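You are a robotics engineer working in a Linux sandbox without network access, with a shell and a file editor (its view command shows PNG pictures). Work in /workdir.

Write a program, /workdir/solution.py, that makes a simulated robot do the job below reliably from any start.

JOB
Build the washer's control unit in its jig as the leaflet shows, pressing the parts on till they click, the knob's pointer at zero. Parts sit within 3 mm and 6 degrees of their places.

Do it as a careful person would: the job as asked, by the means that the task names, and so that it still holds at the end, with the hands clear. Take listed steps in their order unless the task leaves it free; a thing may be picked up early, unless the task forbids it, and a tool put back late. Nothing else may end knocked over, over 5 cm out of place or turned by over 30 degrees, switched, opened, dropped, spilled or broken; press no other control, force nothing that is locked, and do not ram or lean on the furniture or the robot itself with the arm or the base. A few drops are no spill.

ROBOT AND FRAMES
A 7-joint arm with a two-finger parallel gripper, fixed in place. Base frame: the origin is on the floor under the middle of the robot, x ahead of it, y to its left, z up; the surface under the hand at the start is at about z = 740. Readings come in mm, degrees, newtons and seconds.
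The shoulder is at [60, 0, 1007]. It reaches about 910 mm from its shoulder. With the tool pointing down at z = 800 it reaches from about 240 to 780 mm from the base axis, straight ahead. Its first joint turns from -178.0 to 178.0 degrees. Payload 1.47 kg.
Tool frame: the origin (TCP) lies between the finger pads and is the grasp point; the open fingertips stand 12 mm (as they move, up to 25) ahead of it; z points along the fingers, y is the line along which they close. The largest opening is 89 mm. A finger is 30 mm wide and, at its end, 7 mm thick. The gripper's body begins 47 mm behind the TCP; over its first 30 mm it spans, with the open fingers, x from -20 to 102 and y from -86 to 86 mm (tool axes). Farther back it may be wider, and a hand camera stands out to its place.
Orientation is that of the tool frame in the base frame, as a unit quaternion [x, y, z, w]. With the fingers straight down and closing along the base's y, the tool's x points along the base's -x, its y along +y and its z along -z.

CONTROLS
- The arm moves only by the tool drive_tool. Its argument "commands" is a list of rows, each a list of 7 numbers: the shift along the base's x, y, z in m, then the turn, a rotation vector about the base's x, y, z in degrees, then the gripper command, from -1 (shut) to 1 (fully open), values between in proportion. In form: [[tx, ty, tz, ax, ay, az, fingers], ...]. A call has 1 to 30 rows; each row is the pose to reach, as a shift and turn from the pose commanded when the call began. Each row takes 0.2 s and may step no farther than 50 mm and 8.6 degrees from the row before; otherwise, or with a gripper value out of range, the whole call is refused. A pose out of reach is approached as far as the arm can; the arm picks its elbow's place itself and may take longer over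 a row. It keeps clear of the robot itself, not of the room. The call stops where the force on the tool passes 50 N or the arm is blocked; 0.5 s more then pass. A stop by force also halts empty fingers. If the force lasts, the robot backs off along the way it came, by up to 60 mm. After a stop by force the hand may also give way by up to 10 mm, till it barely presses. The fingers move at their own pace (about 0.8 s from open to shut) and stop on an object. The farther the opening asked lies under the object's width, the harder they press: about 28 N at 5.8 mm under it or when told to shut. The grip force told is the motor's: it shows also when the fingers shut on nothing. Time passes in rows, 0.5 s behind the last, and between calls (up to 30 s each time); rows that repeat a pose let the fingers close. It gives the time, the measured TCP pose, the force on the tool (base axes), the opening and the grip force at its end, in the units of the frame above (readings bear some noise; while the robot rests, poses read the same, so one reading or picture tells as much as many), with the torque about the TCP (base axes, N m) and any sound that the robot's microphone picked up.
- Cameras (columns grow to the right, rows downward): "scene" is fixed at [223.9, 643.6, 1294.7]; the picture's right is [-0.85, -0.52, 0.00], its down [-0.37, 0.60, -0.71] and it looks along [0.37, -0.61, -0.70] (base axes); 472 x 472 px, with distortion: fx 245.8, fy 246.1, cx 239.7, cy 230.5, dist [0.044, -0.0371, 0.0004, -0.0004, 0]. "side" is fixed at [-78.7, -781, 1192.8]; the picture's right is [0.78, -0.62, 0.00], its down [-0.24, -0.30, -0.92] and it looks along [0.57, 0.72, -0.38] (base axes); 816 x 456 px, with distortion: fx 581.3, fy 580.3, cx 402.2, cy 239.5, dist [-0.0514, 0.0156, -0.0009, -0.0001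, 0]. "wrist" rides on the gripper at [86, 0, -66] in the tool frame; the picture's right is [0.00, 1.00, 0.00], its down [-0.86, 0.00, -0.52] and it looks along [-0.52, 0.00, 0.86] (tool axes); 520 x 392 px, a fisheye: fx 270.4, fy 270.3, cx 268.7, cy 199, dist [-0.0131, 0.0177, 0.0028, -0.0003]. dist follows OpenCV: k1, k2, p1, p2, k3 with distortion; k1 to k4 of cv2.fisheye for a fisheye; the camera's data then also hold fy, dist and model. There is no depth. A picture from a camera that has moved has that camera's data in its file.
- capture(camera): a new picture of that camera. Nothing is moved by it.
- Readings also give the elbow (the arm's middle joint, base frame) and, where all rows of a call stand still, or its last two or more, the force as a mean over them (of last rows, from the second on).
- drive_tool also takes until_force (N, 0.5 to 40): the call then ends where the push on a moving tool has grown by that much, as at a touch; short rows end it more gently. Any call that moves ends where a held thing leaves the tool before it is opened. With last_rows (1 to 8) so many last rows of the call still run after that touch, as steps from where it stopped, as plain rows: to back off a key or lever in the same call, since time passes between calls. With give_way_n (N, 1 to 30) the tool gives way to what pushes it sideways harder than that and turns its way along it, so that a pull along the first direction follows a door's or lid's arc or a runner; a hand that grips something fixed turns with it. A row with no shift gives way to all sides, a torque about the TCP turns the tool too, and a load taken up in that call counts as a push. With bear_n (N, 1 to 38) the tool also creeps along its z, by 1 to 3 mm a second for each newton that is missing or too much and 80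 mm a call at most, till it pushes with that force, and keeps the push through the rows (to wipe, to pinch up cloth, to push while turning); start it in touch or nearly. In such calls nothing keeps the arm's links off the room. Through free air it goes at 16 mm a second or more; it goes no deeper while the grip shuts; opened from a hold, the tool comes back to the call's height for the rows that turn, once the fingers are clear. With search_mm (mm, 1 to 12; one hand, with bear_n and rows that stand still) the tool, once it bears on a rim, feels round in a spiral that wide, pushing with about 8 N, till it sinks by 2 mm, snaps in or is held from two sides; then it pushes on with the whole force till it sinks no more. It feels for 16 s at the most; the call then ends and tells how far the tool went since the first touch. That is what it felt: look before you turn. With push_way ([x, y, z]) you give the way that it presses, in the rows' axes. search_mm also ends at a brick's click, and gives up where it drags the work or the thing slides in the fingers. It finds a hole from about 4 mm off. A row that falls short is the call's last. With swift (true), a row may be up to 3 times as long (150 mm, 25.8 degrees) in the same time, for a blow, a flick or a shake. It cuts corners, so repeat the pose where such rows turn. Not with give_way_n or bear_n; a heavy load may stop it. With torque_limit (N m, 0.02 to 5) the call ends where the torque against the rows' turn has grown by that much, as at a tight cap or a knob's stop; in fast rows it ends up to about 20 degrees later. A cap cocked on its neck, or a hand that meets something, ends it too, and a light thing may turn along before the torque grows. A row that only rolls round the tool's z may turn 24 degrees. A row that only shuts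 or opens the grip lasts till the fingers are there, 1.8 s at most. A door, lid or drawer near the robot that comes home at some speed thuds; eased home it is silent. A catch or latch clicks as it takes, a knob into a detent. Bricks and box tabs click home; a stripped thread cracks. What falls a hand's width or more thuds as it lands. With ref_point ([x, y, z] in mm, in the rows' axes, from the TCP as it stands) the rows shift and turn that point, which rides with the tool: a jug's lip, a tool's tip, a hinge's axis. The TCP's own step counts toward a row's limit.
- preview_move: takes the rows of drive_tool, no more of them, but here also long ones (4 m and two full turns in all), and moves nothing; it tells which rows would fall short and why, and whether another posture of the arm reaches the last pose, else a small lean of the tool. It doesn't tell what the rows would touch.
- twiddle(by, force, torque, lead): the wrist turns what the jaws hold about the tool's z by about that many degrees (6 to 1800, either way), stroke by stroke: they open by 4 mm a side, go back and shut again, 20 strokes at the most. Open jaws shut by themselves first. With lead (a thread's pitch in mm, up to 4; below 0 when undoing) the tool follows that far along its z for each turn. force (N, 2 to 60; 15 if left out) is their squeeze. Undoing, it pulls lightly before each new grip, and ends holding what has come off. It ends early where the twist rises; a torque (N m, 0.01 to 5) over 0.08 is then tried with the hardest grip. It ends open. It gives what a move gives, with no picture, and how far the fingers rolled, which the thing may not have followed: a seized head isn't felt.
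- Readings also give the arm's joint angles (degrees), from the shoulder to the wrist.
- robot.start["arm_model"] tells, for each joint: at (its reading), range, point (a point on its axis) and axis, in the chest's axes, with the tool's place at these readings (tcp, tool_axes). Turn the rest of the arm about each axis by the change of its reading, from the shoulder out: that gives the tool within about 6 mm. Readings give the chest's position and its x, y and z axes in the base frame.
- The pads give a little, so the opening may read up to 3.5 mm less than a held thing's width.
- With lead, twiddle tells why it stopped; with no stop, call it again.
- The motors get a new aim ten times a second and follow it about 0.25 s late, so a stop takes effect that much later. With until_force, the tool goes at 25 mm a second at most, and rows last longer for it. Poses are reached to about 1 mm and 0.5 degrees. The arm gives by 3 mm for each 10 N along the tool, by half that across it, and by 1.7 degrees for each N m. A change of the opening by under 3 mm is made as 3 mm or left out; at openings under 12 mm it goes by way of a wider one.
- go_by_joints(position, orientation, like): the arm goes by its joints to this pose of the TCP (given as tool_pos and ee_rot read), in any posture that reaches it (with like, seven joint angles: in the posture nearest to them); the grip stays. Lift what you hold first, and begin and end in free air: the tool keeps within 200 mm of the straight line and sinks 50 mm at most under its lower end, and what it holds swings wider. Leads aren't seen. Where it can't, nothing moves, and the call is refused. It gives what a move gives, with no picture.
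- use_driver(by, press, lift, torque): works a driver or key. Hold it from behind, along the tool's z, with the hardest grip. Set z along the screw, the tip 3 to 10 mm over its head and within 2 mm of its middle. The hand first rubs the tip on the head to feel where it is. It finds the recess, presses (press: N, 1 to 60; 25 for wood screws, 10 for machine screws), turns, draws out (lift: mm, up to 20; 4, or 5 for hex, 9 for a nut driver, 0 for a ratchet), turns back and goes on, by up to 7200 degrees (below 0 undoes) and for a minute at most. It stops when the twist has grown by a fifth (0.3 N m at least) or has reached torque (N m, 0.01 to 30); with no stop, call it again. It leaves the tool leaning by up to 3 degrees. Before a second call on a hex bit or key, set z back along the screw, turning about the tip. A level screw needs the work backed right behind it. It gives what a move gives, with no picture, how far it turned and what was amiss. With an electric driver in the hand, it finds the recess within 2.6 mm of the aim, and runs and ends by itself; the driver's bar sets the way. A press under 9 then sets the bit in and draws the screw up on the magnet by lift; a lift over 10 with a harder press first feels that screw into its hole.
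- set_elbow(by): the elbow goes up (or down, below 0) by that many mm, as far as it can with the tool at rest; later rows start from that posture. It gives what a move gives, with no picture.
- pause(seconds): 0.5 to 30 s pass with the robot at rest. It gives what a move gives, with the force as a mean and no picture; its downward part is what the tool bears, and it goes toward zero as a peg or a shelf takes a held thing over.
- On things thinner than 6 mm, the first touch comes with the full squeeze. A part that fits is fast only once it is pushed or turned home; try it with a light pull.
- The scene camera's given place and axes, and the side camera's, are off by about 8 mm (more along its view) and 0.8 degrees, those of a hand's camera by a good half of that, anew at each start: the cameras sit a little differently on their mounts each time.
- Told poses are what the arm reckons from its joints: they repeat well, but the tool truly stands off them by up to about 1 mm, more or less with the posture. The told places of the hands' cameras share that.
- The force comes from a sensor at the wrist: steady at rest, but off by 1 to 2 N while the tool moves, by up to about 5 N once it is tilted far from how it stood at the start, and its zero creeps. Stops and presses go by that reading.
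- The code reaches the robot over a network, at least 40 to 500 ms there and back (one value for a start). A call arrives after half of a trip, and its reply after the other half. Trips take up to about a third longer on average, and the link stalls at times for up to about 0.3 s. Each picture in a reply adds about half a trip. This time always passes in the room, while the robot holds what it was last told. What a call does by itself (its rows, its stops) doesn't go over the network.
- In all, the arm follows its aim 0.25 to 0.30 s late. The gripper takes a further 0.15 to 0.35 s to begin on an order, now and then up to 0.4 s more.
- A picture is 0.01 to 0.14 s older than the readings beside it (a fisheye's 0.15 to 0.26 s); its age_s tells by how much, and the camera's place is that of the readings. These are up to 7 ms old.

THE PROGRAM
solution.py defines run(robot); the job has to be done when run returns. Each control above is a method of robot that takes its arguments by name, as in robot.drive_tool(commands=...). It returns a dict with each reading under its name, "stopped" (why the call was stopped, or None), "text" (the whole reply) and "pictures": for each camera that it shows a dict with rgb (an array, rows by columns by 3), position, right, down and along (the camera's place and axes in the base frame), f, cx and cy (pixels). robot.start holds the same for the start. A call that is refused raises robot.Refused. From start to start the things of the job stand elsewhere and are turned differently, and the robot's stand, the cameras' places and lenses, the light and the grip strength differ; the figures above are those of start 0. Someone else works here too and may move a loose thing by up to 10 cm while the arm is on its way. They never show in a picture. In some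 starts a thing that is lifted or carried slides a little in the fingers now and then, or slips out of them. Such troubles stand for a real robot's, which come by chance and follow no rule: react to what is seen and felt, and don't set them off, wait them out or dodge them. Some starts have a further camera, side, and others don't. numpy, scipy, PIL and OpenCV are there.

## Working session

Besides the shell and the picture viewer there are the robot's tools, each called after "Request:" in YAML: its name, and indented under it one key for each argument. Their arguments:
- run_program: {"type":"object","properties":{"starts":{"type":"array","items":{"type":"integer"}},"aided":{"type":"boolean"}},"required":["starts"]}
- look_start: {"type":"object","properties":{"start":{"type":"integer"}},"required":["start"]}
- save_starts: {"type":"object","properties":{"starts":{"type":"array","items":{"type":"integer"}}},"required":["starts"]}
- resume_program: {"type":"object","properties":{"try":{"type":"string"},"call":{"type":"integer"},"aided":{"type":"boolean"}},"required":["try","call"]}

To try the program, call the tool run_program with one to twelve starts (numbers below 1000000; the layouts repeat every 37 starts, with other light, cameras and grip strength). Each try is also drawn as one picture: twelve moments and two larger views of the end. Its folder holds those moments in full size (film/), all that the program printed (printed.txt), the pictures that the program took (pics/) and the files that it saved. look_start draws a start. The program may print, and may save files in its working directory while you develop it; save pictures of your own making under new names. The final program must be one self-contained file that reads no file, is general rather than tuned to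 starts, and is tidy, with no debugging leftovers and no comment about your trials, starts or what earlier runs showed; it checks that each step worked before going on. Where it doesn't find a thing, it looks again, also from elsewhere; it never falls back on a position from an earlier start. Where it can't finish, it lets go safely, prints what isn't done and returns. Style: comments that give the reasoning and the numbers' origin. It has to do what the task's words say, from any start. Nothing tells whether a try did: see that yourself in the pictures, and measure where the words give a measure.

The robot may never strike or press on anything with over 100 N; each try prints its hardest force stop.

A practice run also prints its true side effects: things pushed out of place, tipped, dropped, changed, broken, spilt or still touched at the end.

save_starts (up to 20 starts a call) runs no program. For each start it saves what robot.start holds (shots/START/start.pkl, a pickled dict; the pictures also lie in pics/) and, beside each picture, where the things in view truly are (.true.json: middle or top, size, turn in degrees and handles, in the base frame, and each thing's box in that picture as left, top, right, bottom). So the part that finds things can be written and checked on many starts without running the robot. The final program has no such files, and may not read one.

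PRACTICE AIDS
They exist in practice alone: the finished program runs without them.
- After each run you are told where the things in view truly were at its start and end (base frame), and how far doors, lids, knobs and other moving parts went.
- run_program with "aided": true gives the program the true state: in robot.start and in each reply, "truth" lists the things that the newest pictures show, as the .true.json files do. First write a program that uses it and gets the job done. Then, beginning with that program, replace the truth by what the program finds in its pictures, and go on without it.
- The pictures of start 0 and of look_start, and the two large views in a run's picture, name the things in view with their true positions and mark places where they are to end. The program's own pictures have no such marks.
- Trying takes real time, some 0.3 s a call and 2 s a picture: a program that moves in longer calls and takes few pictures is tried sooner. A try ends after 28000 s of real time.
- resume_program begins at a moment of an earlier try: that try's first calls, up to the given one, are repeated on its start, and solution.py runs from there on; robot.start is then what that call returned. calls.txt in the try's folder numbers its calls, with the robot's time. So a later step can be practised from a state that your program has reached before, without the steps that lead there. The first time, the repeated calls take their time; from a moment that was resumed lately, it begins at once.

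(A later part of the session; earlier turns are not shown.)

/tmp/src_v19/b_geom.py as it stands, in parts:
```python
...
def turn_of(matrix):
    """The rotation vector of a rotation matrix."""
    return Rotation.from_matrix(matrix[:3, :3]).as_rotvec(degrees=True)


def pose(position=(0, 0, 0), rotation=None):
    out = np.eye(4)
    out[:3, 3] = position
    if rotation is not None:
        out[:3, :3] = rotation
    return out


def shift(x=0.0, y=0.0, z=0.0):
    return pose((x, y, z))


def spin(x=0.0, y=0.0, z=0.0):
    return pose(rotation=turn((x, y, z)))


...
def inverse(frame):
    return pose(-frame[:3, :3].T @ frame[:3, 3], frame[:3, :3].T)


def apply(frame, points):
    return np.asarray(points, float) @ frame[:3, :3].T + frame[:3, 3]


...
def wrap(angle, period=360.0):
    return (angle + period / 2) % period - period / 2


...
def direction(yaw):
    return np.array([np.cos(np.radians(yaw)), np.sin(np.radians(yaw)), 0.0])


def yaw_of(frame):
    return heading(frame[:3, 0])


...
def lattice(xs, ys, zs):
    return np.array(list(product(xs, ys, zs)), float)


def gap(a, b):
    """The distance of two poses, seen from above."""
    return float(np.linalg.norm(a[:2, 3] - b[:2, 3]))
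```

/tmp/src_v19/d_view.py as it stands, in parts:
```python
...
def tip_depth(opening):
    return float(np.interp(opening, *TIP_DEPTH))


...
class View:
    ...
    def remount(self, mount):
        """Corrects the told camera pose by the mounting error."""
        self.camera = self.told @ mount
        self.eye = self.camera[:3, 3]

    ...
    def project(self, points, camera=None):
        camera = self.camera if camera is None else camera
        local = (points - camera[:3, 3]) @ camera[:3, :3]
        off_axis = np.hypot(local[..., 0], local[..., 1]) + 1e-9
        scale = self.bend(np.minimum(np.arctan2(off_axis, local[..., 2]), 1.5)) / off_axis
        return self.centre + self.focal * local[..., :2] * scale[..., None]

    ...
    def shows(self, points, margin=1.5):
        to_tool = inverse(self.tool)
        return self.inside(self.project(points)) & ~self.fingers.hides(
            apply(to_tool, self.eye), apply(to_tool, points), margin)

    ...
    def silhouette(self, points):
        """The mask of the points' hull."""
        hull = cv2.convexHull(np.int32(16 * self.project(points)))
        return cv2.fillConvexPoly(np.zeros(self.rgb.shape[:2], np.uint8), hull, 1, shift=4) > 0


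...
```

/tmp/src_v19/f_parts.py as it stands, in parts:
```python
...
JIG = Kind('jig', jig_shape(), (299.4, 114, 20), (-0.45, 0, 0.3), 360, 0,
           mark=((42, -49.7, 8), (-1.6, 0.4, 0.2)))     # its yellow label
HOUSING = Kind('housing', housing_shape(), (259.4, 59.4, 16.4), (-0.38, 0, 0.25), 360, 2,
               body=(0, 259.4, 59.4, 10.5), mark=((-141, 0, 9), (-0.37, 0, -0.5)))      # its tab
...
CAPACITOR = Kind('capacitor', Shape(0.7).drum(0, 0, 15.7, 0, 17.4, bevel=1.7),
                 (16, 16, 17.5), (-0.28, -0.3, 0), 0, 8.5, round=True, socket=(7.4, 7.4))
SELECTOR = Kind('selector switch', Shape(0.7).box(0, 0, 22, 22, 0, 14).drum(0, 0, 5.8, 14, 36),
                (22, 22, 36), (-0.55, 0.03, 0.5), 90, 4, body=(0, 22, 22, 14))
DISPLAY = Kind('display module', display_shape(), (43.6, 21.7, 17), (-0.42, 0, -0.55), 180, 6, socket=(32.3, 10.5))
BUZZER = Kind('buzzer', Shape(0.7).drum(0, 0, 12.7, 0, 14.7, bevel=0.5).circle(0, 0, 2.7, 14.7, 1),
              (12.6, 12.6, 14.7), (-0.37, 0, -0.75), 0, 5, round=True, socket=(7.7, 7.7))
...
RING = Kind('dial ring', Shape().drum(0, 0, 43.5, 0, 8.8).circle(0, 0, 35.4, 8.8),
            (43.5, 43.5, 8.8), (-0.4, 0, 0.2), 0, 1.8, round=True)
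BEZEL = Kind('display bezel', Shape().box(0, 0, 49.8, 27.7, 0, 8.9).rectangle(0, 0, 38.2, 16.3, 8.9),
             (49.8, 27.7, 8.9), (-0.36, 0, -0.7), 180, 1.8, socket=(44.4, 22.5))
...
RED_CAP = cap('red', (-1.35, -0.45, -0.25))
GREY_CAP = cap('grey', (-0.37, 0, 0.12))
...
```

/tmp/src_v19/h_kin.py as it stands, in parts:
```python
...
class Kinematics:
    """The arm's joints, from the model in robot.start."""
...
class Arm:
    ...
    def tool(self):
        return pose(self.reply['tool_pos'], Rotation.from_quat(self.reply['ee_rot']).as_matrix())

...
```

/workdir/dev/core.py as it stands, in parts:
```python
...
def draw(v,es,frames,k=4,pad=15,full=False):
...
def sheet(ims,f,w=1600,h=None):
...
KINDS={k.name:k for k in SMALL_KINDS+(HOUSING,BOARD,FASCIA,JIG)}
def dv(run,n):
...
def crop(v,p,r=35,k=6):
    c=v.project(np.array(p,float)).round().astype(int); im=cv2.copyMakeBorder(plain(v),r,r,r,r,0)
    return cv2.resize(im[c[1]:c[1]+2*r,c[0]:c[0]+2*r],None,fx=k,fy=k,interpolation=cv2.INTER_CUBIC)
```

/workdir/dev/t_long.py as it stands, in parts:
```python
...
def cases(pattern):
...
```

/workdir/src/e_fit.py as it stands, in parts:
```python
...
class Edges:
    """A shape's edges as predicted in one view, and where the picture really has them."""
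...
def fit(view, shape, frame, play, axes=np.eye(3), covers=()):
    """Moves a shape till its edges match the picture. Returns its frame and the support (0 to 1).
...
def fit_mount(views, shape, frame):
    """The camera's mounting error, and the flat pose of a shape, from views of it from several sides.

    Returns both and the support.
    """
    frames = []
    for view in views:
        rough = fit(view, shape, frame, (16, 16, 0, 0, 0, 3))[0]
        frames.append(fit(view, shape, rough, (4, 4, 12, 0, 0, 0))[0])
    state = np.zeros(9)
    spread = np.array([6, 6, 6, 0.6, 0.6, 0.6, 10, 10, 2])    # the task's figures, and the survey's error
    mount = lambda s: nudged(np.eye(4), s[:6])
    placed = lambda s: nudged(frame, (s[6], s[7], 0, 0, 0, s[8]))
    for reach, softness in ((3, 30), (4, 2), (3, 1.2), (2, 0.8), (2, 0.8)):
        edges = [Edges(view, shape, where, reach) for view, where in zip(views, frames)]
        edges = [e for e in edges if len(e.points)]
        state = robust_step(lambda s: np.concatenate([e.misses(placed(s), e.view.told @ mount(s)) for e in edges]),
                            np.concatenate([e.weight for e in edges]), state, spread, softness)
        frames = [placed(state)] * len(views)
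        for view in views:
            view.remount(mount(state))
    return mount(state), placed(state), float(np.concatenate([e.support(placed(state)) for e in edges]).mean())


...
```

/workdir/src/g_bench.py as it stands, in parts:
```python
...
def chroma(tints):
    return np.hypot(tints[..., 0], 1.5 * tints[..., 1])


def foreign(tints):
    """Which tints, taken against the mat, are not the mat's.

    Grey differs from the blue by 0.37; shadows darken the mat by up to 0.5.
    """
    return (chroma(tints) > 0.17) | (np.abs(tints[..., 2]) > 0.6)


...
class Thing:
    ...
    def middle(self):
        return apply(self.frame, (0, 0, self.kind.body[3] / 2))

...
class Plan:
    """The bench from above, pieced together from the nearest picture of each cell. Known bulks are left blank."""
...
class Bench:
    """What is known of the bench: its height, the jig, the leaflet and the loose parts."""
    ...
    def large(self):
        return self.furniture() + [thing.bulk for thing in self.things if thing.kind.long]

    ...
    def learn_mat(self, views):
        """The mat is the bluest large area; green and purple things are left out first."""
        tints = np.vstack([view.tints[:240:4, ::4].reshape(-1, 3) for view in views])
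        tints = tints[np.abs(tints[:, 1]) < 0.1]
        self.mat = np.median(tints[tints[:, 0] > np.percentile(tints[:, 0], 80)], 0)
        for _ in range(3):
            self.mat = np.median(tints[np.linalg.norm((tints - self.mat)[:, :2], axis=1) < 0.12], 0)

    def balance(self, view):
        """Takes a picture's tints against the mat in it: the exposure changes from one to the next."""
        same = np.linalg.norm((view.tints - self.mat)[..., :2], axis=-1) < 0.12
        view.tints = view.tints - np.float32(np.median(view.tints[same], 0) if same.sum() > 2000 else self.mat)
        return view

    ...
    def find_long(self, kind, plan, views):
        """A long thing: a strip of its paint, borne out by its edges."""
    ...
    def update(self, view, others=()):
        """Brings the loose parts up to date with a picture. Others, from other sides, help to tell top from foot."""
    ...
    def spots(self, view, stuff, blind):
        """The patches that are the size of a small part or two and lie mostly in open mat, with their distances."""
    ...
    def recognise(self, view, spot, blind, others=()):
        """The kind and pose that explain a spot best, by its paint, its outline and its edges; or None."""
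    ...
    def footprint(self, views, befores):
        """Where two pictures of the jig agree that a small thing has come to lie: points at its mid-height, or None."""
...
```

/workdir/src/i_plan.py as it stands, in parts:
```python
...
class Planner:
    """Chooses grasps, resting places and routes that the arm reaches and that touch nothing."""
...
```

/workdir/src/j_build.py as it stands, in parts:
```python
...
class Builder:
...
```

View /workdir/tmp/a.png

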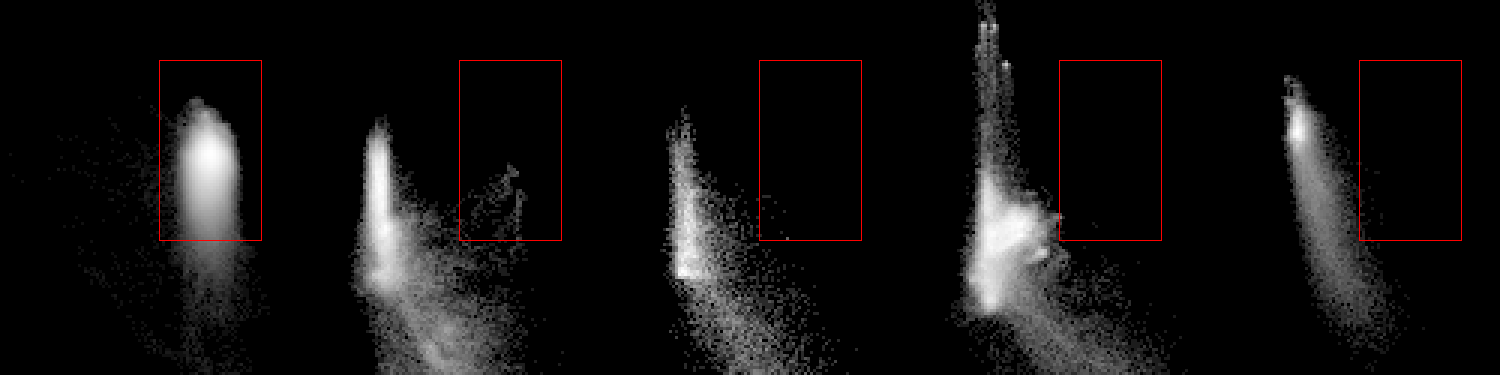

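```bash
cd /workdir; cp -r src /tmp/src_v20; cat > dev/t_foreign.py <<'E'
"""Recognition with the old and new foreign() on spots where the two differ."""
from core import *
import core
NAME={'unit housing':HOUSING,'purple capacitor':CAPACITOR,'red button cap':RED_CAP,'grey button cap':GREY_CAP,**KINDS}
old=lambda t:(chroma(t)>0.17)|(np.abs(t[...,2])>0.6)
new=lambda t:(chroma(t)>0.17)|(t[...,2]>0.6)|(t[...,2]+2.5*t[...,0]<-1.05)
part=int(sys.argv[1]); R=[]; t0=time.time()
runs=sorted(glob.glob('/workdir/runs/01[6-9]_*')+glob.glob('/workdir/runs/02[01]_*'))[part::2]
for run in runs:
    run=run.split('/')[-1]; count=0
    for f in sorted(glob.glob(f'/workdir/runs/{run}/v*.pkl'))[17:170]:
        if count>14 or time.time()-t0>520: break
        n=int(f[-7:-4]); v=dv(run,n); T=v.d['truth']; T=T['things'] if isinstance(T,dict) else T
        if not T or v.held: continue
        b=v.bench; mo,mn=old(v.tints),new(v.tints); todo=[]
        for t in T:
            k=NAME[t['name']]; c=np.array(t['centre'])
            if k.long or c[2]>754 or np.linalg.norm(c-v.eye)>400: continue
            pts=c+lattice((-1,1),(-1,1),(-.3,.3))*(k.size[0]/2+5)
            if not v.shows(pts).all(): continue
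            s=v.silhouette(pts)
            if ((mo^mn)&s).sum()>.1*(mn&s).sum(): todo.append((t,k,c,s))
        if not todo: continue
        blind=b.blind(v,b.large())
        for t,k,c,s in todo:
            out=[]
            for m in (mo,mn):
                sp=max((x for x,d in b.spots(v,m&~blind,blind)),key=lambda x:(x&s).sum(),default=None)
                th=b.recognise(v,sp,blind) if sp is not None and (sp&s).sum()>15 else None
                ok=th and th.kind is k and (abs(np.degrees(np.arccos(np.clip(th.frame[2,2],-1,1)))-t['tilt'])<30 or k is RING) and np.linalg.norm(th.middle[:2]-c[:2])<(8 if k is SELECTOR else 3)+8*(k is SELECTOR)
                out.append(th.belief if ok else -1 if th else 0)
            R.append(out); count+=1
            if min(out)<=0: print(run,n,k.name,t['tilt'],int(np.linalg.norm(c-v.eye)),np.round(out,2))
R=np.array(R); print(len(R),'ok',(R>0).sum(0),'wrong',(R<0).sum(0),'mean',R.clip(0).mean(0),time.time()-t0)
E
cd dev; (timeout 570 python3 t_foreign.py 0 > /tmp/f0.txt 2>&1 &) ; timeout 570 python3 t_foreign.py 1 > /tmp/f1.txt 2>&1; sleep 5; cat /tmp/f0.txt /tmp/f1.txt
```

```text
016_start5 17 dial ring 0 340 [-1 -1]
016_start5 25 dial ring 0 330 [-1 -1]
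016_start5 30 selector switch 90 247 [-1 -1]
016_start5 32 display module 0 291 [-1 -1]
016_start5 35 buzzer 0 343 [-1 -1]
016_start5 37 dial ring 0 305 [-1 -1]
016_start5 37 grey cap 0 246 [-1 -1]
016_start5 38 buzzer 0 335 [-1 -1]
016_start5 39 display module 0 371 [-1 -1]
016_start5 39 buzzer 0 332 [-1 -1]
016_start5 39 dial ring 0 382 [-1 -1]
016_start5 40 buzzer 0 217 [-1 -1]
016_start5 40 dial ring 0 239 [-1 -1]
017_start11 39 display module 0 351 [-1.    0.76]
017_start6 24 capacitor 0 228 [0.   0.47]
018_start6 24 capacitor 0 223 [0.  0.5]
019_start14 30 buzzer 0 372 [-1 -1]
019_start20 20 dial ring 0 291 [0 0]
019_start20 21 dial ring 0 311 [0 0]
019_start20 22 dial ring 0 335 [0.   0.82]
019_start20 23 dial ring 0 355 [0 0]
019_start20 24 dial ring 0 307 [0.   0.64]
019_start20 25 dial ring 0 242 [0.   0.77]
019_start20 29 dial ring 0 335 [0.   0.82]
020_start14 30 buzzer 0 328 [-1 -1]
020_start14 33 buzzer 0 328 [-1 -1]
020_start20 24 grey cap 0 238 [0.   0.53]
020_start23 17 dial ring 0 285 [0.   0.74]
020_start23 21 dial ring 0 286 [0.   0.75]
020_start23 37 dial ring 0 286 [0.   0.75]
020_start23 42 dial ring 0 286 [0.   0.75]
020_start23 50 dial ring 0 285 [0.   0.76]
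020_start23 55 dial ring 0 286 [0.   0.77]
020_start23 58 dial ring 0 397 [-1 -1]
021_start22 56 dial ring 0 375 [0.   0.63]
021_start22 61 dial ring 0 375 [0.   0.61]
021_start22 62 buzzer 90 266 [-1.    0.48]
021_start22 66 dial ring 0 375 [0.   0.62]
294 ok [256 274] wrong [19 17] mean [0.55 0.6 ] 225.28207349777222
016_start4 19 buzzer 0 366 [ 0 -1]
016_start4 21 buzzer 0 380 [-1 -1]
016_start4 23 capacitor 90 274 [0.   0.47]
016_start4 23 display bezel 0 291 [0.   0.64]
016_start4 24 capacitor 180 240 [0.   0.77]
016_start4 24 buzzer 0 373 [-1 -1]
016_start4 24 display bezel 0 251 [0.   0.65]
016_start8 39 display bezel 0 351 [-1 -1]
016_start8 42 capacitor 0 366 [0.   0.56]
016_start8 42 display bezel 0 389 [0.  0.7]
017_start10 23 buzzer 0 376 [0.   0.48]
017_start10 27 buzzer 0 376 [-1 -1]
018_start12 38 dial ring 0 273 [0.   0.58]
018_start3 36 dial ring 0 288 [-1 -1]
018_start3 42 dial ring 0 386 [-1 -1]
018_start7 45 dial ring 0 383 [-1 -1]
019_start15 49 buzzer 0 361 [-1 -1]
019_start15 61 dial ring 0 398 [0.   0.63]
019_start15 64 dial ring 0 360 [0.   0.66]
020_start16 41 red cap 0 301 [0.   0.59]
020_start16 49 red cap 0 326 [0.   0.68]
020_start22 26 dial ring 0 365 [0.   0.67]
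020_start22 29 dial ring 0 365 [0.   0.66]
020_start22 31 dial ring 0 365 [0.   0.66]
021_start2 22 grey cap 0 346 [-1.    0.52]
021_start23 17 dial ring 0 285 [0.   0.73]
021_start23 22 dial ring 0 285 [0.   0.76]
021_start23 26 dial ring 0 285 [0.   0.74]
021_start23 29 dial ring 0 289 [0.   0.73]
021_start23 34 dial ring 0 286 [0.   0.77]
021_start23 38 dial ring 0 286 [0.   0.75]
021_start23 41 dial ring 0 398 [ 0.45 -1.  ]
021_start23 42 dial ring 0 295 [0.   0.67]
021_start25 28 dial ring 0 372 [0.   0.65]
021_start25 32 buzzer 0 340 [-1 -1]
021_start25 35 dial ring 0 372 [-1.    0.66]
298 ok [263 287] wrong [11 11] mean [0.55 0.61] 245.1809058189392
```

```bash
cd /workdir; python3 - <<'E'
import re
p='/workdir/src/g_bench.py'; s=open(p).read()
s=s.replace('''    Grey differs from the blue by 0.37; shadows darken the mat by up to 0.5.
    """
    return (chroma(tints) > 0.17) | (np.abs(tints[..., 2]) > 0.6)''','''    Grey differs from the blue by 0.37. Shadows keep the mat's hue and darken it by up to 1;
    the sides of dark parts mirror its blue, but the darker they are, the more so.
    """
    blueness, brightness = tints[..., 0], tints[..., 2]
    return (chroma(tints) > 0.17) | (brightness > 0.6) | (brightness + 2.5 * blueness < -1.05)''')
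open(p,'w').write(s)
E
grep calibrated runs/016_start5/log.txt runs/019_start14/log.txt runs/020_start14/log.txt runs/018_start3/log.txt; cat > /tmp/a.py <<'E'
exec(open('/workdir/dev/core.py').read())
for run,n,kind in (('016_start5',37,GREY_CAP),('016_start5',40,BUZZER),('016_start5',40,RING),('020_start14',33,BUZZER),('018_start3',36,RING),('021_start25',32,BUZZER),('016_start8',39,BEZEL)):
    v=dv(run,n); b=v.bench; T=v.d['truth']; b.things=[t for t in b.things if t.kind.long]; b.update(v)
    for t in T:
        if kind.name.split()[0] in t['name'] and kind.name.split()[-1] in t['name']:
            th=min(b.things,key=lambda x:np.linalg.norm(x.middle-t['centre'])); print(run,n,t['name'],th.kind.name,th.frame[2,2].round(),th.middle-t['centre'],round(th.belief,2),v.project(th.middle))
E
python3 /tmp/a.py
```

```text
runs/016_start5/log.txt:  63.6 c56 v15 calibrated 739.60 [-1.62  9.75  4.92] [ 0.36  1.1  -1.22] [400.95 387.39] -43.60 0.38
runs/016_start5/log.txt: 132.8 c113 v31 calibrated 739.60 [1.4  4.93 9.54] [-0.27  0.44  0.07] [398.99 388.74] -44.90 0.53
runs/019_start14/log.txt:  74.6 c54 v15 calibrated 740.30 [-4.61 -1.22  3.33] [-0.59 -0.13 -0.35] [504.79  90.81] -89.97 0.80
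runs/020_start14/log.txt:  74.6 c54 v15 calibrated 740.20 [-4.61 -1.52  3.4 ] [-0.66 -0.18 -0.2 ] [504.74  91.12] -90.13 0.81
runs/018_start3/log.txt:  67.2 c56 v15 calibrated 740.90 [ 1.14  5.39 -2.89] [-0.14  0.66 -0.05] [555.11 140.82] -89.66 0.78
016_start5 37 grey button cap grey cap 1.0 [-229.3   114.56   -0.8 ] 0.51 [93.86 21.65]
016_start5 37 grey button cap grey cap 1.0 [ 1.7   2.56 -0.8 ] 0.51 [93.86 21.65]
016_start5 40 buzzer buzzer 1.0 [ 2.6   2.61 -1.05] 0.68 [263.69 151.38]
016_start5 40 dial ring dial ring 1.0 [3.11 2.46 0.  ] 0.7 [385.23 139.69]
020_start14 33 buzzer buzzer 0.0 [-0.09 -0.88 -1.45] 0.59 [346.24 264.17]
018_start3 36 dial ring dial ring 1.0 [2.42 1.84 1.3 ] 0.65 [465.44  91.62]
021_start25 32 buzzer buzzer 0.0 [ 1.09 -2.93 -1.95] 0.48 [292.41 294.8 ]
016_start8 39 display bezel display bezel -1.0 [-1.59 -0.08  0.46] 0.45 [175.4 128.2]
```

```bash
cd /workdir; grep calibrated runs/01[4-9]*/log.txt runs/02*/log.txt | sed -E 's/runs\///; s/\/log.txt:/ /; s/ +/ /g; s/ c[0-9]+ v[0-9]+ calibrated//' | awk '{print $1,$3,$NF}' | tr '\n' ';'; cat > /tmp/a.py <<'E'
exec(open('/workdir/dev/core.py').read())
for run,ns in (('016_start5',range(11,16)),('016_start5',range(27,32))):
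    vs=[dv(run,n) for n in ns]; T=vs[0].d['truth']
    sv=[dv(run,n) for n in range(ns[0]-11,ns[0])]; b=Bench(740.); b.learn_mat(sv); sv=[b.balance(v) for v in sv]
    jig=b.find_long(JIG,Plan(sv,(60,0),960,748),sv); print(jig.frame[:3,3],yaw_of(jig.frame),jig.belief)
    m,f,s=fit_mount(vs,JIG.shape,jig.frame); print(m[:3,3],turn_of(m),f[:3,3],yaw_of(f),s)
sheet([draw(v,[Edges(v,JIG.shape,f,2)],[f],1,full=True) for v in vs],'/workdir/tmp/a.png')
E
python3 /tmp/a.py
```

```text
014_start0 740.21 0.80;014_start1 740.12 0.81;015_start2 740.00 0.78;015_start3 740.70 0.77;015_start4 740.01 0.76;015_start5 739.70 0.77;015_start6 740.01 0.75;015_start7 740.50 0.79;015_start8 740.01 0.77;015_start9 739.82 0.79;016_start1 740.22 0.79;016_start4 739.81 0.74;016_start5 739.60 0.38;016_start5 739.60 0.53;016_start8 740.01 0.77;017_start0 740.32 0.80;017_start10 740.02 0.81;017_start11 740.20 0.82;017_start12 740.01 0.78;017_start13 740.40 0.82;017_start3 740.90 0.77;017_start6 740.01 0.73;017_start7 740.40 0.78;018_start0 739.92 0.80;018_start10 739.92 0.81;018_start11 740.10 0.82;018_start12 740.01 0.79;018_start13 740.52 0.81;018_start3 740.90 0.78;018_start6 739.81 0.75;018_start7 740.30 0.79;019_start14 740.30 0.80;019_start15 740.41 0.83;019_start16 740.01 0.77;019_start17 740.11 0.74;019_start18 740.41 0.81;019_start19 740.20 0.80;019_start20 740.20 0.77;019_start21 740.20 0.78;020_start14 740.20 0.81;020_start16 739.90 0.77;020_start20 740.00 0.77;020_start22 740.20 0.84;020_start23 740.20 0.83;020_start24 740.31 0.78;020_start25 739.90 0.78;020_start26 740.01 0.83;021_start1 740.00 0.81;021_start2 740.00 0.77;021_start22 740.20 0.84;021_start23 740.00 0.84;021_start24 740.32 0.79;021_start25 739.70 0.79;021_start26 740.01 0.82;021_start4 739.81 0.76;[408.42 397.75 740.  ]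 -44.940850218551944 0.4550235675868118
[1.68 9.51 9.46] [ 0.23  1.39 -1.35] [400.08 384.28 740.  ] -43.31863363111518 0.5053077808068531
[403.56 402.42 740.  ] -44.99898122044507 0.3774440813192567
[ 4.23  7.95 10.33] [-0.16  0.44 -0.13] [399.41 384.67 740.  ] -44.723522872988354 0.7128030757690618
```

```bash
cd /workdir; python3 - <<'E'
p='/workdir/src/e_fit.py'; s=open(p).read()
s=s.replace('''    frames = []
    for view in views:
        rough = fit(view, shape, frame, (16, 16, 0, 0, 0, 3))[0]
        frames.append(fit(view, shape, rough, (4, 4, 12, 0, 0, 0))[0])
''','''    frames = []
    for view in views:
        # The mounting error counts twice, in the first guess and in this picture: up to 30 mm in all.
        tries = [fit(view, shape, frame @ pose(start), (10, 10, 16, 0, 0, 0), frame[:3, :3])[0]
                 for start in lattice((-18, 0, 18), (-18, 0, 18), (0,))]
        tries = [fit(view, shape, each, (3, 3, 0, 0, 0, 3), frame[:3, :3]) for each in tries]
        frames.append(max(tries, key=itemgetter(1))[0])
''')
open(p,'w').write(s)
E
cat > dev/t_mount.py <<'E'
from core import *
rng=np.random.default_rng(int(sys.argv[1])); seen=set()
for run in sorted(glob.glob('/workdir/runs/01[5-9]_*')+glob.glob('/workdir/runs/02[01]_*'))[int(sys.argv[1])::2]:
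    run=run.split('/')[-1]; s=run.split('start')[1]
    if s in seen and run!='016_start5': continue
    seen.add(s); ref=dv(run,32 if run=='016_start5' else 16); out=[]; t0=time.time()
    for k in range(2):
        vs=[dv(run,n) for n in range(11,16)]
        for v in vs: v.remount(np.eye(4))
        a=rng.uniform(0,360); d=direction(a)*(12,19)[k]
        start=shift(*d)@ref.bench.jig@spin(z=rng.uniform(-2,2))
        m,f,s1=fit_mount(vs,JIG.shape,start)
        m2,f2,s2=fit_mount(vs,JIG.shape,f)
        out.append(f'{s1:.2f} {s2:.2f} dm {np.linalg.norm((m2-ref.d["mount"])[:3,3]):.1f} df {gap(f2,ref.bench.jig):.1f}')
    print(run,out,f'{(time.time()-t0)/4:.1f}s',flush=True)
E
cd dev; (timeout 570 python3 t_mount.py 0 > /tmp/f0.txt 2>&1 &) ; timeout 570 python3 t_mount.py 1 > /tmp/f1.txt 2>&1; sleep 15; cat /tmp/f0.txt /tmp/f1.txt
```

```text
015_start2 ['0.78 0.78 dm 0.0 df 0.0', '0.78 0.78 dm 0.0 df 0.0'] 6.3s
015_start4 ['0.76 0.76 dm 0.0 df 0.0', '0.76 0.76 dm 0.0 df 0.0'] 6.1s
015_start6 ['0.75 0.75 dm 0.0 df 0.0', '0.74 0.75 dm 0.0 df 0.0'] 6.3s
015_start8 ['0.77 0.78 dm 0.0 df 0.0', '0.77 0.78 dm 0.0 df 0.0'] 5.5s
016_start1 ['0.79 0.79 dm 0.0 df 0.0', '0.79 0.79 dm 0.0 df 0.0'] 5.9s
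016_start5 ['0.75 0.75 dm 4.1 df 4.2', '0.75 0.75 dm 4.1 df 4.2'] 6.8s
017_start0 ['0.80 0.80 dm 0.0 df 0.0', '0.80 0.80 dm 0.0 df 0.0'] 6.4s
017_start11 ['0.82 0.82 dm 0.0 df 0.0', '0.82 0.82 dm 0.0 df 0.0'] 6.5s
017_start13 ['0.82 0.82 dm 0.0 df 0.0', '0.82 0.82 dm 0.0 df 0.0'] 6.6s
019_start14 ['0.80 0.80 dm 0.0 df 0.0', '0.80 0.80 dm 0.0 df 0.0'] 6.6s
019_start16 ['0.77 0.77 dm 0.0 df 0.0', '0.77 0.77 dm 0.0 df 0.0'] 6.1s
019_start18 ['0.81 0.81 dm 0.0 df 0.0', '0.81 0.81 dm 0.0 df 0.0'] 6.4s
019_start20 ['0.77 0.77 dm 0.1 df 0.0', '0.77 0.77 dm 0.1 df 0.0'] 6.5s
020_start23 ['0.83 0.83 dm 0.0 df 0.0', '0.83 0.83 dm 0.0 df 0.0'] 6.4s
020_start25 ['0.78 0.78 dm 0.0 df 0.0', '0.78 0.78 dm 0.0 df 0.0'] 6.2s
021_start22 ['0.84 0.84 dm 0.0 df 0.0', '0.84 0.84 dm 0.0 df 0.0'] 6.2s
021_start24 ['0.79 0.79 dm 0.0 df 0.0', '0.79 0.79 dm 0.0 df 0.0'] 6.0s
021_start26 ['0.82 0.82 dm 0.0 df 0.0', '0.82 0.82 dm 0.0 df 0.0'] 6.6s
015_start3 ['0.77 0.77 dm 0.0 df 0.0', '0.77 0.77 dm 0.0 df 0.0'] 6.2s
015_start5 ['0.77 0.77 dm 0.0 df 0.0', '0.77 0.77 dm 0.0 df 0.0'] 5.9s
015_start7 ['0.79 0.79 dm 0.0 df 0.0', '0.79 0.79 dm 0.0 df 0.0'] 6.6s
015_start9 ['0.79 0.79 dm 0.0 df 0.0', '0.79 0.79 dm 0.0 df 0.0'] 6.7s
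016_start4 ['0.74 0.74 dm 0.0 df 0.0', '0.74 0.74 dm 0.0 df 0.0'] 6.5s
016_start8 ['0.77 0.77 dm 0.0 df 0.0', '0.77 0.77 dm 0.0 df 0.0'] 6.8s
017_start10 ['0.81 0.81 dm 0.0 df 0.0', '0.81 0.81 dm 0.0 df 0.0'] 6.3s
017_start12 ['0.78 0.78 dm 0.0 df 0.0', '0.78 0.78 dm 0.0 df 0.0'] 6.9s
019_start15 ['0.83 0.83 dm 0.0 df 0.0', '0.83 0.83 dm 0.0 df 0.0'] 6.6s
019_start17 ['0.74 0.74 dm 0.0 df 0.0', '0.74 0.74 dm 0.0 df 0.0'] 6.6s
019_start19 ['0.80 0.80 dm 0.0 df 0.0', '0.80 0.80 dm 0.0 df 0.0'] 6.6s
019_start21 ['0.78 0.78 dm 0.0 df 0.0', '0.78 0.78 dm 0.0 df 0.0'] 6.3s
020_start16 ['0.77 0.77 dm 0.0 df 0.0', '0.77 0.77 dm 0.0 df 0.0'] 6.3s
020_start22 ['0.84 0.84 dm 0.0 df 0.0', '0.84 0.84 dm 0.0 df 0.0'] 6.4s
020_start24 ['0.78 0.78 dm 0.0 df 0.0', '0.78 0.78 dm 0.0 df 0.0'] 6.2s
020_start26 ['0.83 0.83 dm 0.0 df 0.0', '0.83 0.83 dm 0.0 df 0.0'] 5.8s
021_start2 ['0.77 0.77 dm 0.0 df 0.0', '0.77 0.77 dm 0.0 df 0.0'] 5.9s
021_start23 ['0.84 0.84 dm 0.0 df 0.0', '0.84 0.84 dm 0.0 df 0.0'] 5.5s
021_start25 ['0.79 0.79 dm 0.0 df 0.0', '0.79 0.79 dm 0.0 df 0.0'] 3.1s
```

```bash
cd /workdir; cat > /tmp/a.py <<'E'
exec(open('/workdir/dev/core.py').read())
Thing.__repr__=lambda w:f'<{w.kind.name} {w.frame[:3,3].round(1)} {yaw_of(w.frame):.0f} up={w.frame[2,2]:.0f} b={w.belief:.2f} d={w.distance:.0f}>'
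for run,n,kind in (('021_start1',55,DISPLAY),('021_start23',109,RING)):
    v=dv(run,n); b=v.bench
    others=[dv(run,k) for k in ((52,53,54) if run[-1]=='1' else (106,107,108))]
    for t in b.things:
        if t.kind is kind: t.distance=np.inf
    b.update(v,others)
    print('  ->',[t for t in b.things if t.kind is kind])
ims=[]
for n in (44,45,48,49,60,61):
    v=dv('021_start26',n); t=[t for t in v.d['truth'] if t['name']=='buzzer'][0]; print(apply(inverse(v.bench.jig),t['centre']),t['tilt'],t['yaw']); ims.append(crop(v,t['centre'],40,4))
sheet(ims,'/workdir/tmp/a.png',1000)
E
python3 /tmp/a.py | cut -c1-700; grep -E "gripped|descent|touched" runs/021_start26/log.txt | tail -7
```

```text
  -> [<display module [563.4 -45.  740. ] 89 up=1 b=0.73 d=236>]
  -> [<dial ring [ 285.4 -106.2  740. ] 0 up=1 b=0.77 d=281>]
[53.94  9.7  25.99] 90 -72.0
[53.94  9.7  25.99] 90 -72.0
[53.22 13.24 24.99] 90 -76.0
[53.22 13.24 24.99] 90 -76.0
[60.29 14.67 24.99] 90 -105.0
[60.29 14.67 24.99] 90 -105.0
 370.9 c203 v41 gripped 12.80 12.60 27.70 [-0.08  0.24  0.05]
 414.6 c228 v45 gripped 0.00 21.24 22.20 [-0.27 -0.82 -2.29]
 453.5 c248 v49 gripped 0.00 21.26 23.00 [ 1.16  0.46 -2.39]
 488.9 c268 v53 gripped 0.00 21.31 22.50 [ 0.15 -0.94 -2.29]
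 527.4 c288 v57 gripped 0.00 24.78 21.90 [-0.63  0.69 -2.3 ]
 562.8 c308 v61 gripped 0.00 21.81 21.90 [-0.6  -0.96 -2.4 ]
 602.1 c328 v65 gripped 0.00 20.75 21.90 [-0.16  0.81 -2.07]
```

View /workdir/tmp/a.png

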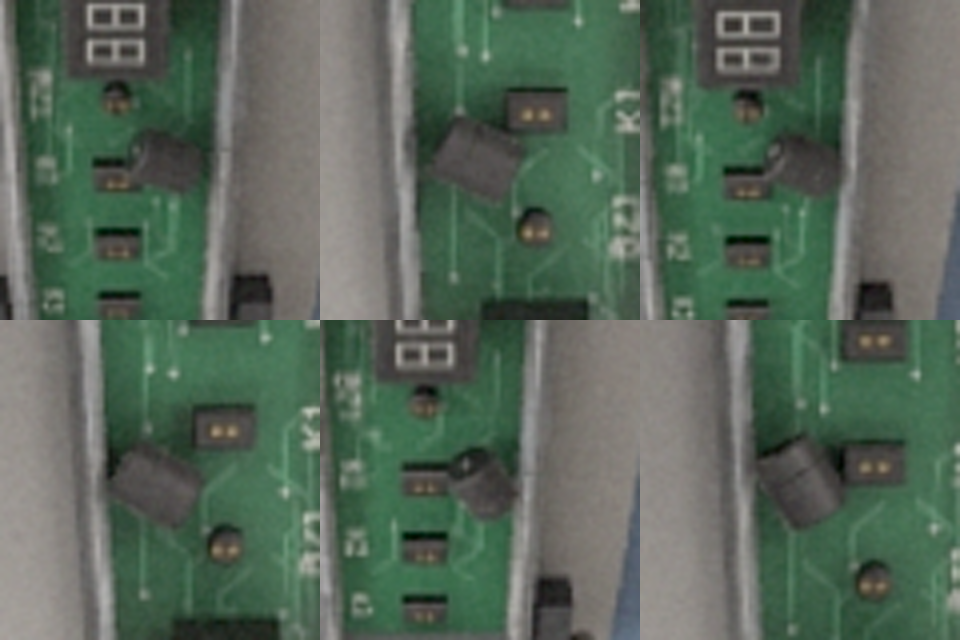

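```bash
cd /workdir; cat dev/t_small.py | head -50; cat dev/t_planall.py | head -12
```

```text
"""Offline check of footprints and of examined parts."""
exec(open('/workdir/dev/core.py').read())
import re
NAME={'unit housing':HOUSING,'purple capacitor':CAPACITOR,'red button cap':RED_CAP,'grey button cap':GREY_CAP,**KINDS}
def near(V,p,kind):
    for v in V:
        T=v.d['truth']; T=T['things'] if isinstance(T,dict) else T or []
        T=[t for t in T if NAME.get(t['name']) is kind and np.linalg.norm(np.array(t['centre'])[:2]-p[:2])<40]
        if T: return min(T,key=lambda t:np.linalg.norm(np.array(t['centre'])[:2]-p[:2]))
for run in sorted(glob.glob('/workdir/runs/'+sys.argv[2])):
    L=open(run+'/log.txt').read().splitlines(); run=run.split('/')[-1]; count=0
    for l in L:
        m=re.search(r' v(-?\d+)',l); n=m and int(m.group(1))
        if '=====' in l: b=n; kind=KINDS[l.split('===== ')[1].rsplit(' ',1)[0]]; count=0
        if sys.argv[1]=='foot' and ' footprint ' in l and not kind.long and count<3:
            count+=1
            V=[dv(run,n-1),dv(run,n)]; B=sorted([dv(run,b-1),dv(run,b)],key=lambda x:np.linalg.norm(x.eye-V[0].eye)); bench=V[0].bench
            f=bench.footprint(V,B); J=inverse(bench.jig)
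            if f is not None or 'None' not in l:
                t=None if f is None else near(V,f.mean(0),kind)
                print(run,n,kind.name,'old',l.split('footprint')[1],'new',None if f is None else (apply(J,f.mean(0)),len(f)),'true',t and (apply(J,t['centre']),t['tilt']))
        if sys.argv[1]=='exam' and ' examined 3 <' in l:
            V=[dv(run,k) for k in range(n-3,n+1)]; v=V[3]; bench=v.bench
            p=np.array(re.search(r'\[(.*?)\]',l).group(1).split(),float); blind=bench.blind(v,bench.large())
            S=[s for s,d in bench.spots(v,foreign(v.tints)&~blind,blind) if np.linalg.norm(v.on_level(pixels_of(s).mean(0),bench.level+7)[:2]-p)<25]
            if len(S)!=1: continue
            th=bench.recognise(v,S[0],blind,V[:2]); t=near(V[::-1],p,kind)
            tilt=th and round(angle_between(th.frame[:3,2],UP)); ok=t and th and th.kind is kind and abs(tilt-t['tilt'])<20
            print('' if ok else 'BAD' if t else '?',run,n,kind.name,l.split('3 <')[1],'->',th and (th.kind.name,tilt,round(th.belief,2)),t and t['tilt'])
"""Plans every thing of surveyed layouts through to its seat grasp; also tumbled parts at random places."""
from core import *
rng=np.random.default_rng(0)
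def chain(P,th,J):
    uses=[]; t0=time.process_time()
    for _ in range(5):
        pl=P.plan(th,J)
        if pl is None: uses.append('NONE'); break
        g,place=pl; uses.append(g.use+(f'{g.swing:.0f}' if g.swing else ''))
        if place is None: break
        P.bench.things.remove(th); th=Thing(th.kind,place[1]); P.bench.things.append(th)
    return uses,time.process_time()-t0,th
```

```bash
cd /workdir; sed -n 13,30p dev/t_planall.py; cat > dev/t_fish.py <<'E'
"""Prints the fishing grasps offered in logged cases."""
exec(open('/workdir/dev/core.py').read())
import re
K=Kinematics(pickle.load(open('/workdir/shots/0/start.pkl','rb')))
NAME={'unit housing':HOUSING,'purple capacitor':CAPACITOR,'red button cap':RED_CAP,'grey button cap':GREY_CAP,**KINDS}
for run in sorted(glob.glob('/workdir/runs/'+sys.argv[1])):
    L=open(run+'/log.txt').read().splitlines(); run=run.split('/')[-1]; count=0
    for i,l in enumerate(L):
        m=re.search(r' v(-?\d+)',l); n=m and int(m.group(1))
        if '=====' in l: b=n; kind=KINDS[l.split('===== ')[1].rsplit(' ',1)[0]]; count=0
        if ' footprint (' in l and not kind.long and count<2:
            count+=1
            V=[dv(run,n-1),dv(run,n)]; B=sorted([dv(run,b-1),dv(run,b)],key=lambda x:np.linalg.norm(x.eye-V[0].eye)); bench=V[0].bench
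            f=bench.footprint(V,B); J=inverse(bench.jig)
            if f is None: continue
            T=[t for t in V[1].d['truth'] if NAME.get(t['name']) is kind]; t=min(T,key=lambda t:np.linalg.norm(t['centre']-f.mean(0)),default=None)
            B_=Builder.__new__(Builder); B_.bench=bench; B_.unit={t.kind:t for t in V[0].unit}; B_.planner=Planner(K,bench)
            G=eval(sys.argv[2])
            got=[x for x in L[i:i+4] if 'gripped' in x]
            print(run,n,kind.name,apply(J,f.mean(0)).round(),'true',t and (apply(J,t['centre']).round(),t['tilt']),got and got[0].split('gripped')[1][:6])
            print('     ',' '.join(f"{apply(J,g.tool[:3,3])[:2].round()}y{wrap(yaw_of(J@g.tool)):.0f} w{g.width:.0f} z{g.tool[2,3]-tip_depth(g.width)-bench.level:.0f} c{g.cost:.0f}|" for g in G[:8:2]))
E
python3 dev/t_fish.py '021_start2[56]' "B_.planner.fishing(f,yaw_of(bench.jig)+np.arange(0,360,15),max(bench.level+2,f[0,2]-12),B_.solids())"
```

```text
for run in sys.argv[2:]:
    s=int(run.split('start')[1]); K=Kinematics(pickle.load(open(f'/workdir/shots/{s%37}/start.pkl','rb')))
    v=dv(run,16); P=Planner(K,v.bench); J=np.zeros(7); out=[]
    if sys.argv[1]=='real':
        for step in STEPS:
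            c=[t for t in P.bench.things if t.kind is step[0]]
            if not c: out.append(f'no {step[0].name}'); continue
            uses,dt,th=chain(P,c[0],J); P.bench.things.remove(th)
            if len(uses)>1 or uses[0]!='seat' or dt>1: out.append(f'{step[0].name[:8]}:{"/".join(uses)} {dt:.1f}s')
    else:
        for kind in SMALL_KINDS[:10]:
            for i,(rest,_,_) in enumerate(rests(kind)):
                if not i: continue
                while True:
                    th=Thing(kind,flat(*K.at_polar(rng.uniform(330,760),rng.uniform(-50,90),P.bench.level),rng.uniform(0,360))@rest)
                    if P.bench.on_mat(th.middle,30) and clearance(th.bulk.points(),P.obstacles())>8: break
                r=K.radius(th.middle); cl=clearance(th.bulk.points(),P.obstacles())
                P.bench.things.append(th); uses,dt,th=chain(P,th,J); P.bench.things.remove(th)
021_start25 85 relay [111.   5.  29.] true (array([109.,   0.,  29.]), 0)  19.20
      [111.   5.]y0 w31 z28 c38| [119.   5.]y0 w31 z28 c39| [117.  10.]y45 w32 z28 c44| [119.   6.]y15 w32 z28 c44|
021_start25 105 dial ring [-71.   3.  41.] true (array([-75.,   1.,  48.]), 0)  0.00 
      [-71.   1.]y0 w54 z56 c72| [-71.   3.]y90 w57 z56 c73| [-79.   1.]y0 w54 z56 c74| [-63.   1.]y-180 w54 z56 c74|
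021_start25 109 dial ring [-71.   2.  41.] true (array([-75.,  -0.,  48.]), 0)  0.00 
      [-71.   1.]y0 w52 z56 c72| [-72.   2.]y90 w55 z56 c73| [-79.   1.]y0 w52 z56 c73| [-63.   1.]y-180 w52 z56 c73|
021_start26 45 buzzer [56. 13. 19.] true (array([54., 10., 26.]), 90)  0.00 
      [56. 12.]y0 w21 z28 c35| [57.  5.]y90 w31 z24 c35| [48. 12.]y0 w21 z28 c36| [64. 12.]y-180 w21 z28 c36|
021_start26 49 buzzer [63. 16. 11.] true (array([53., 13., 25.]), 90)  0.00 
      [63. 15.]y-180 w21 z28 c35| [71. 15.]y-180 w21 z28 c36| [55. 15.]y0 w21 z28 c36| [62. 16.]y15 w20 z28 c38|
```

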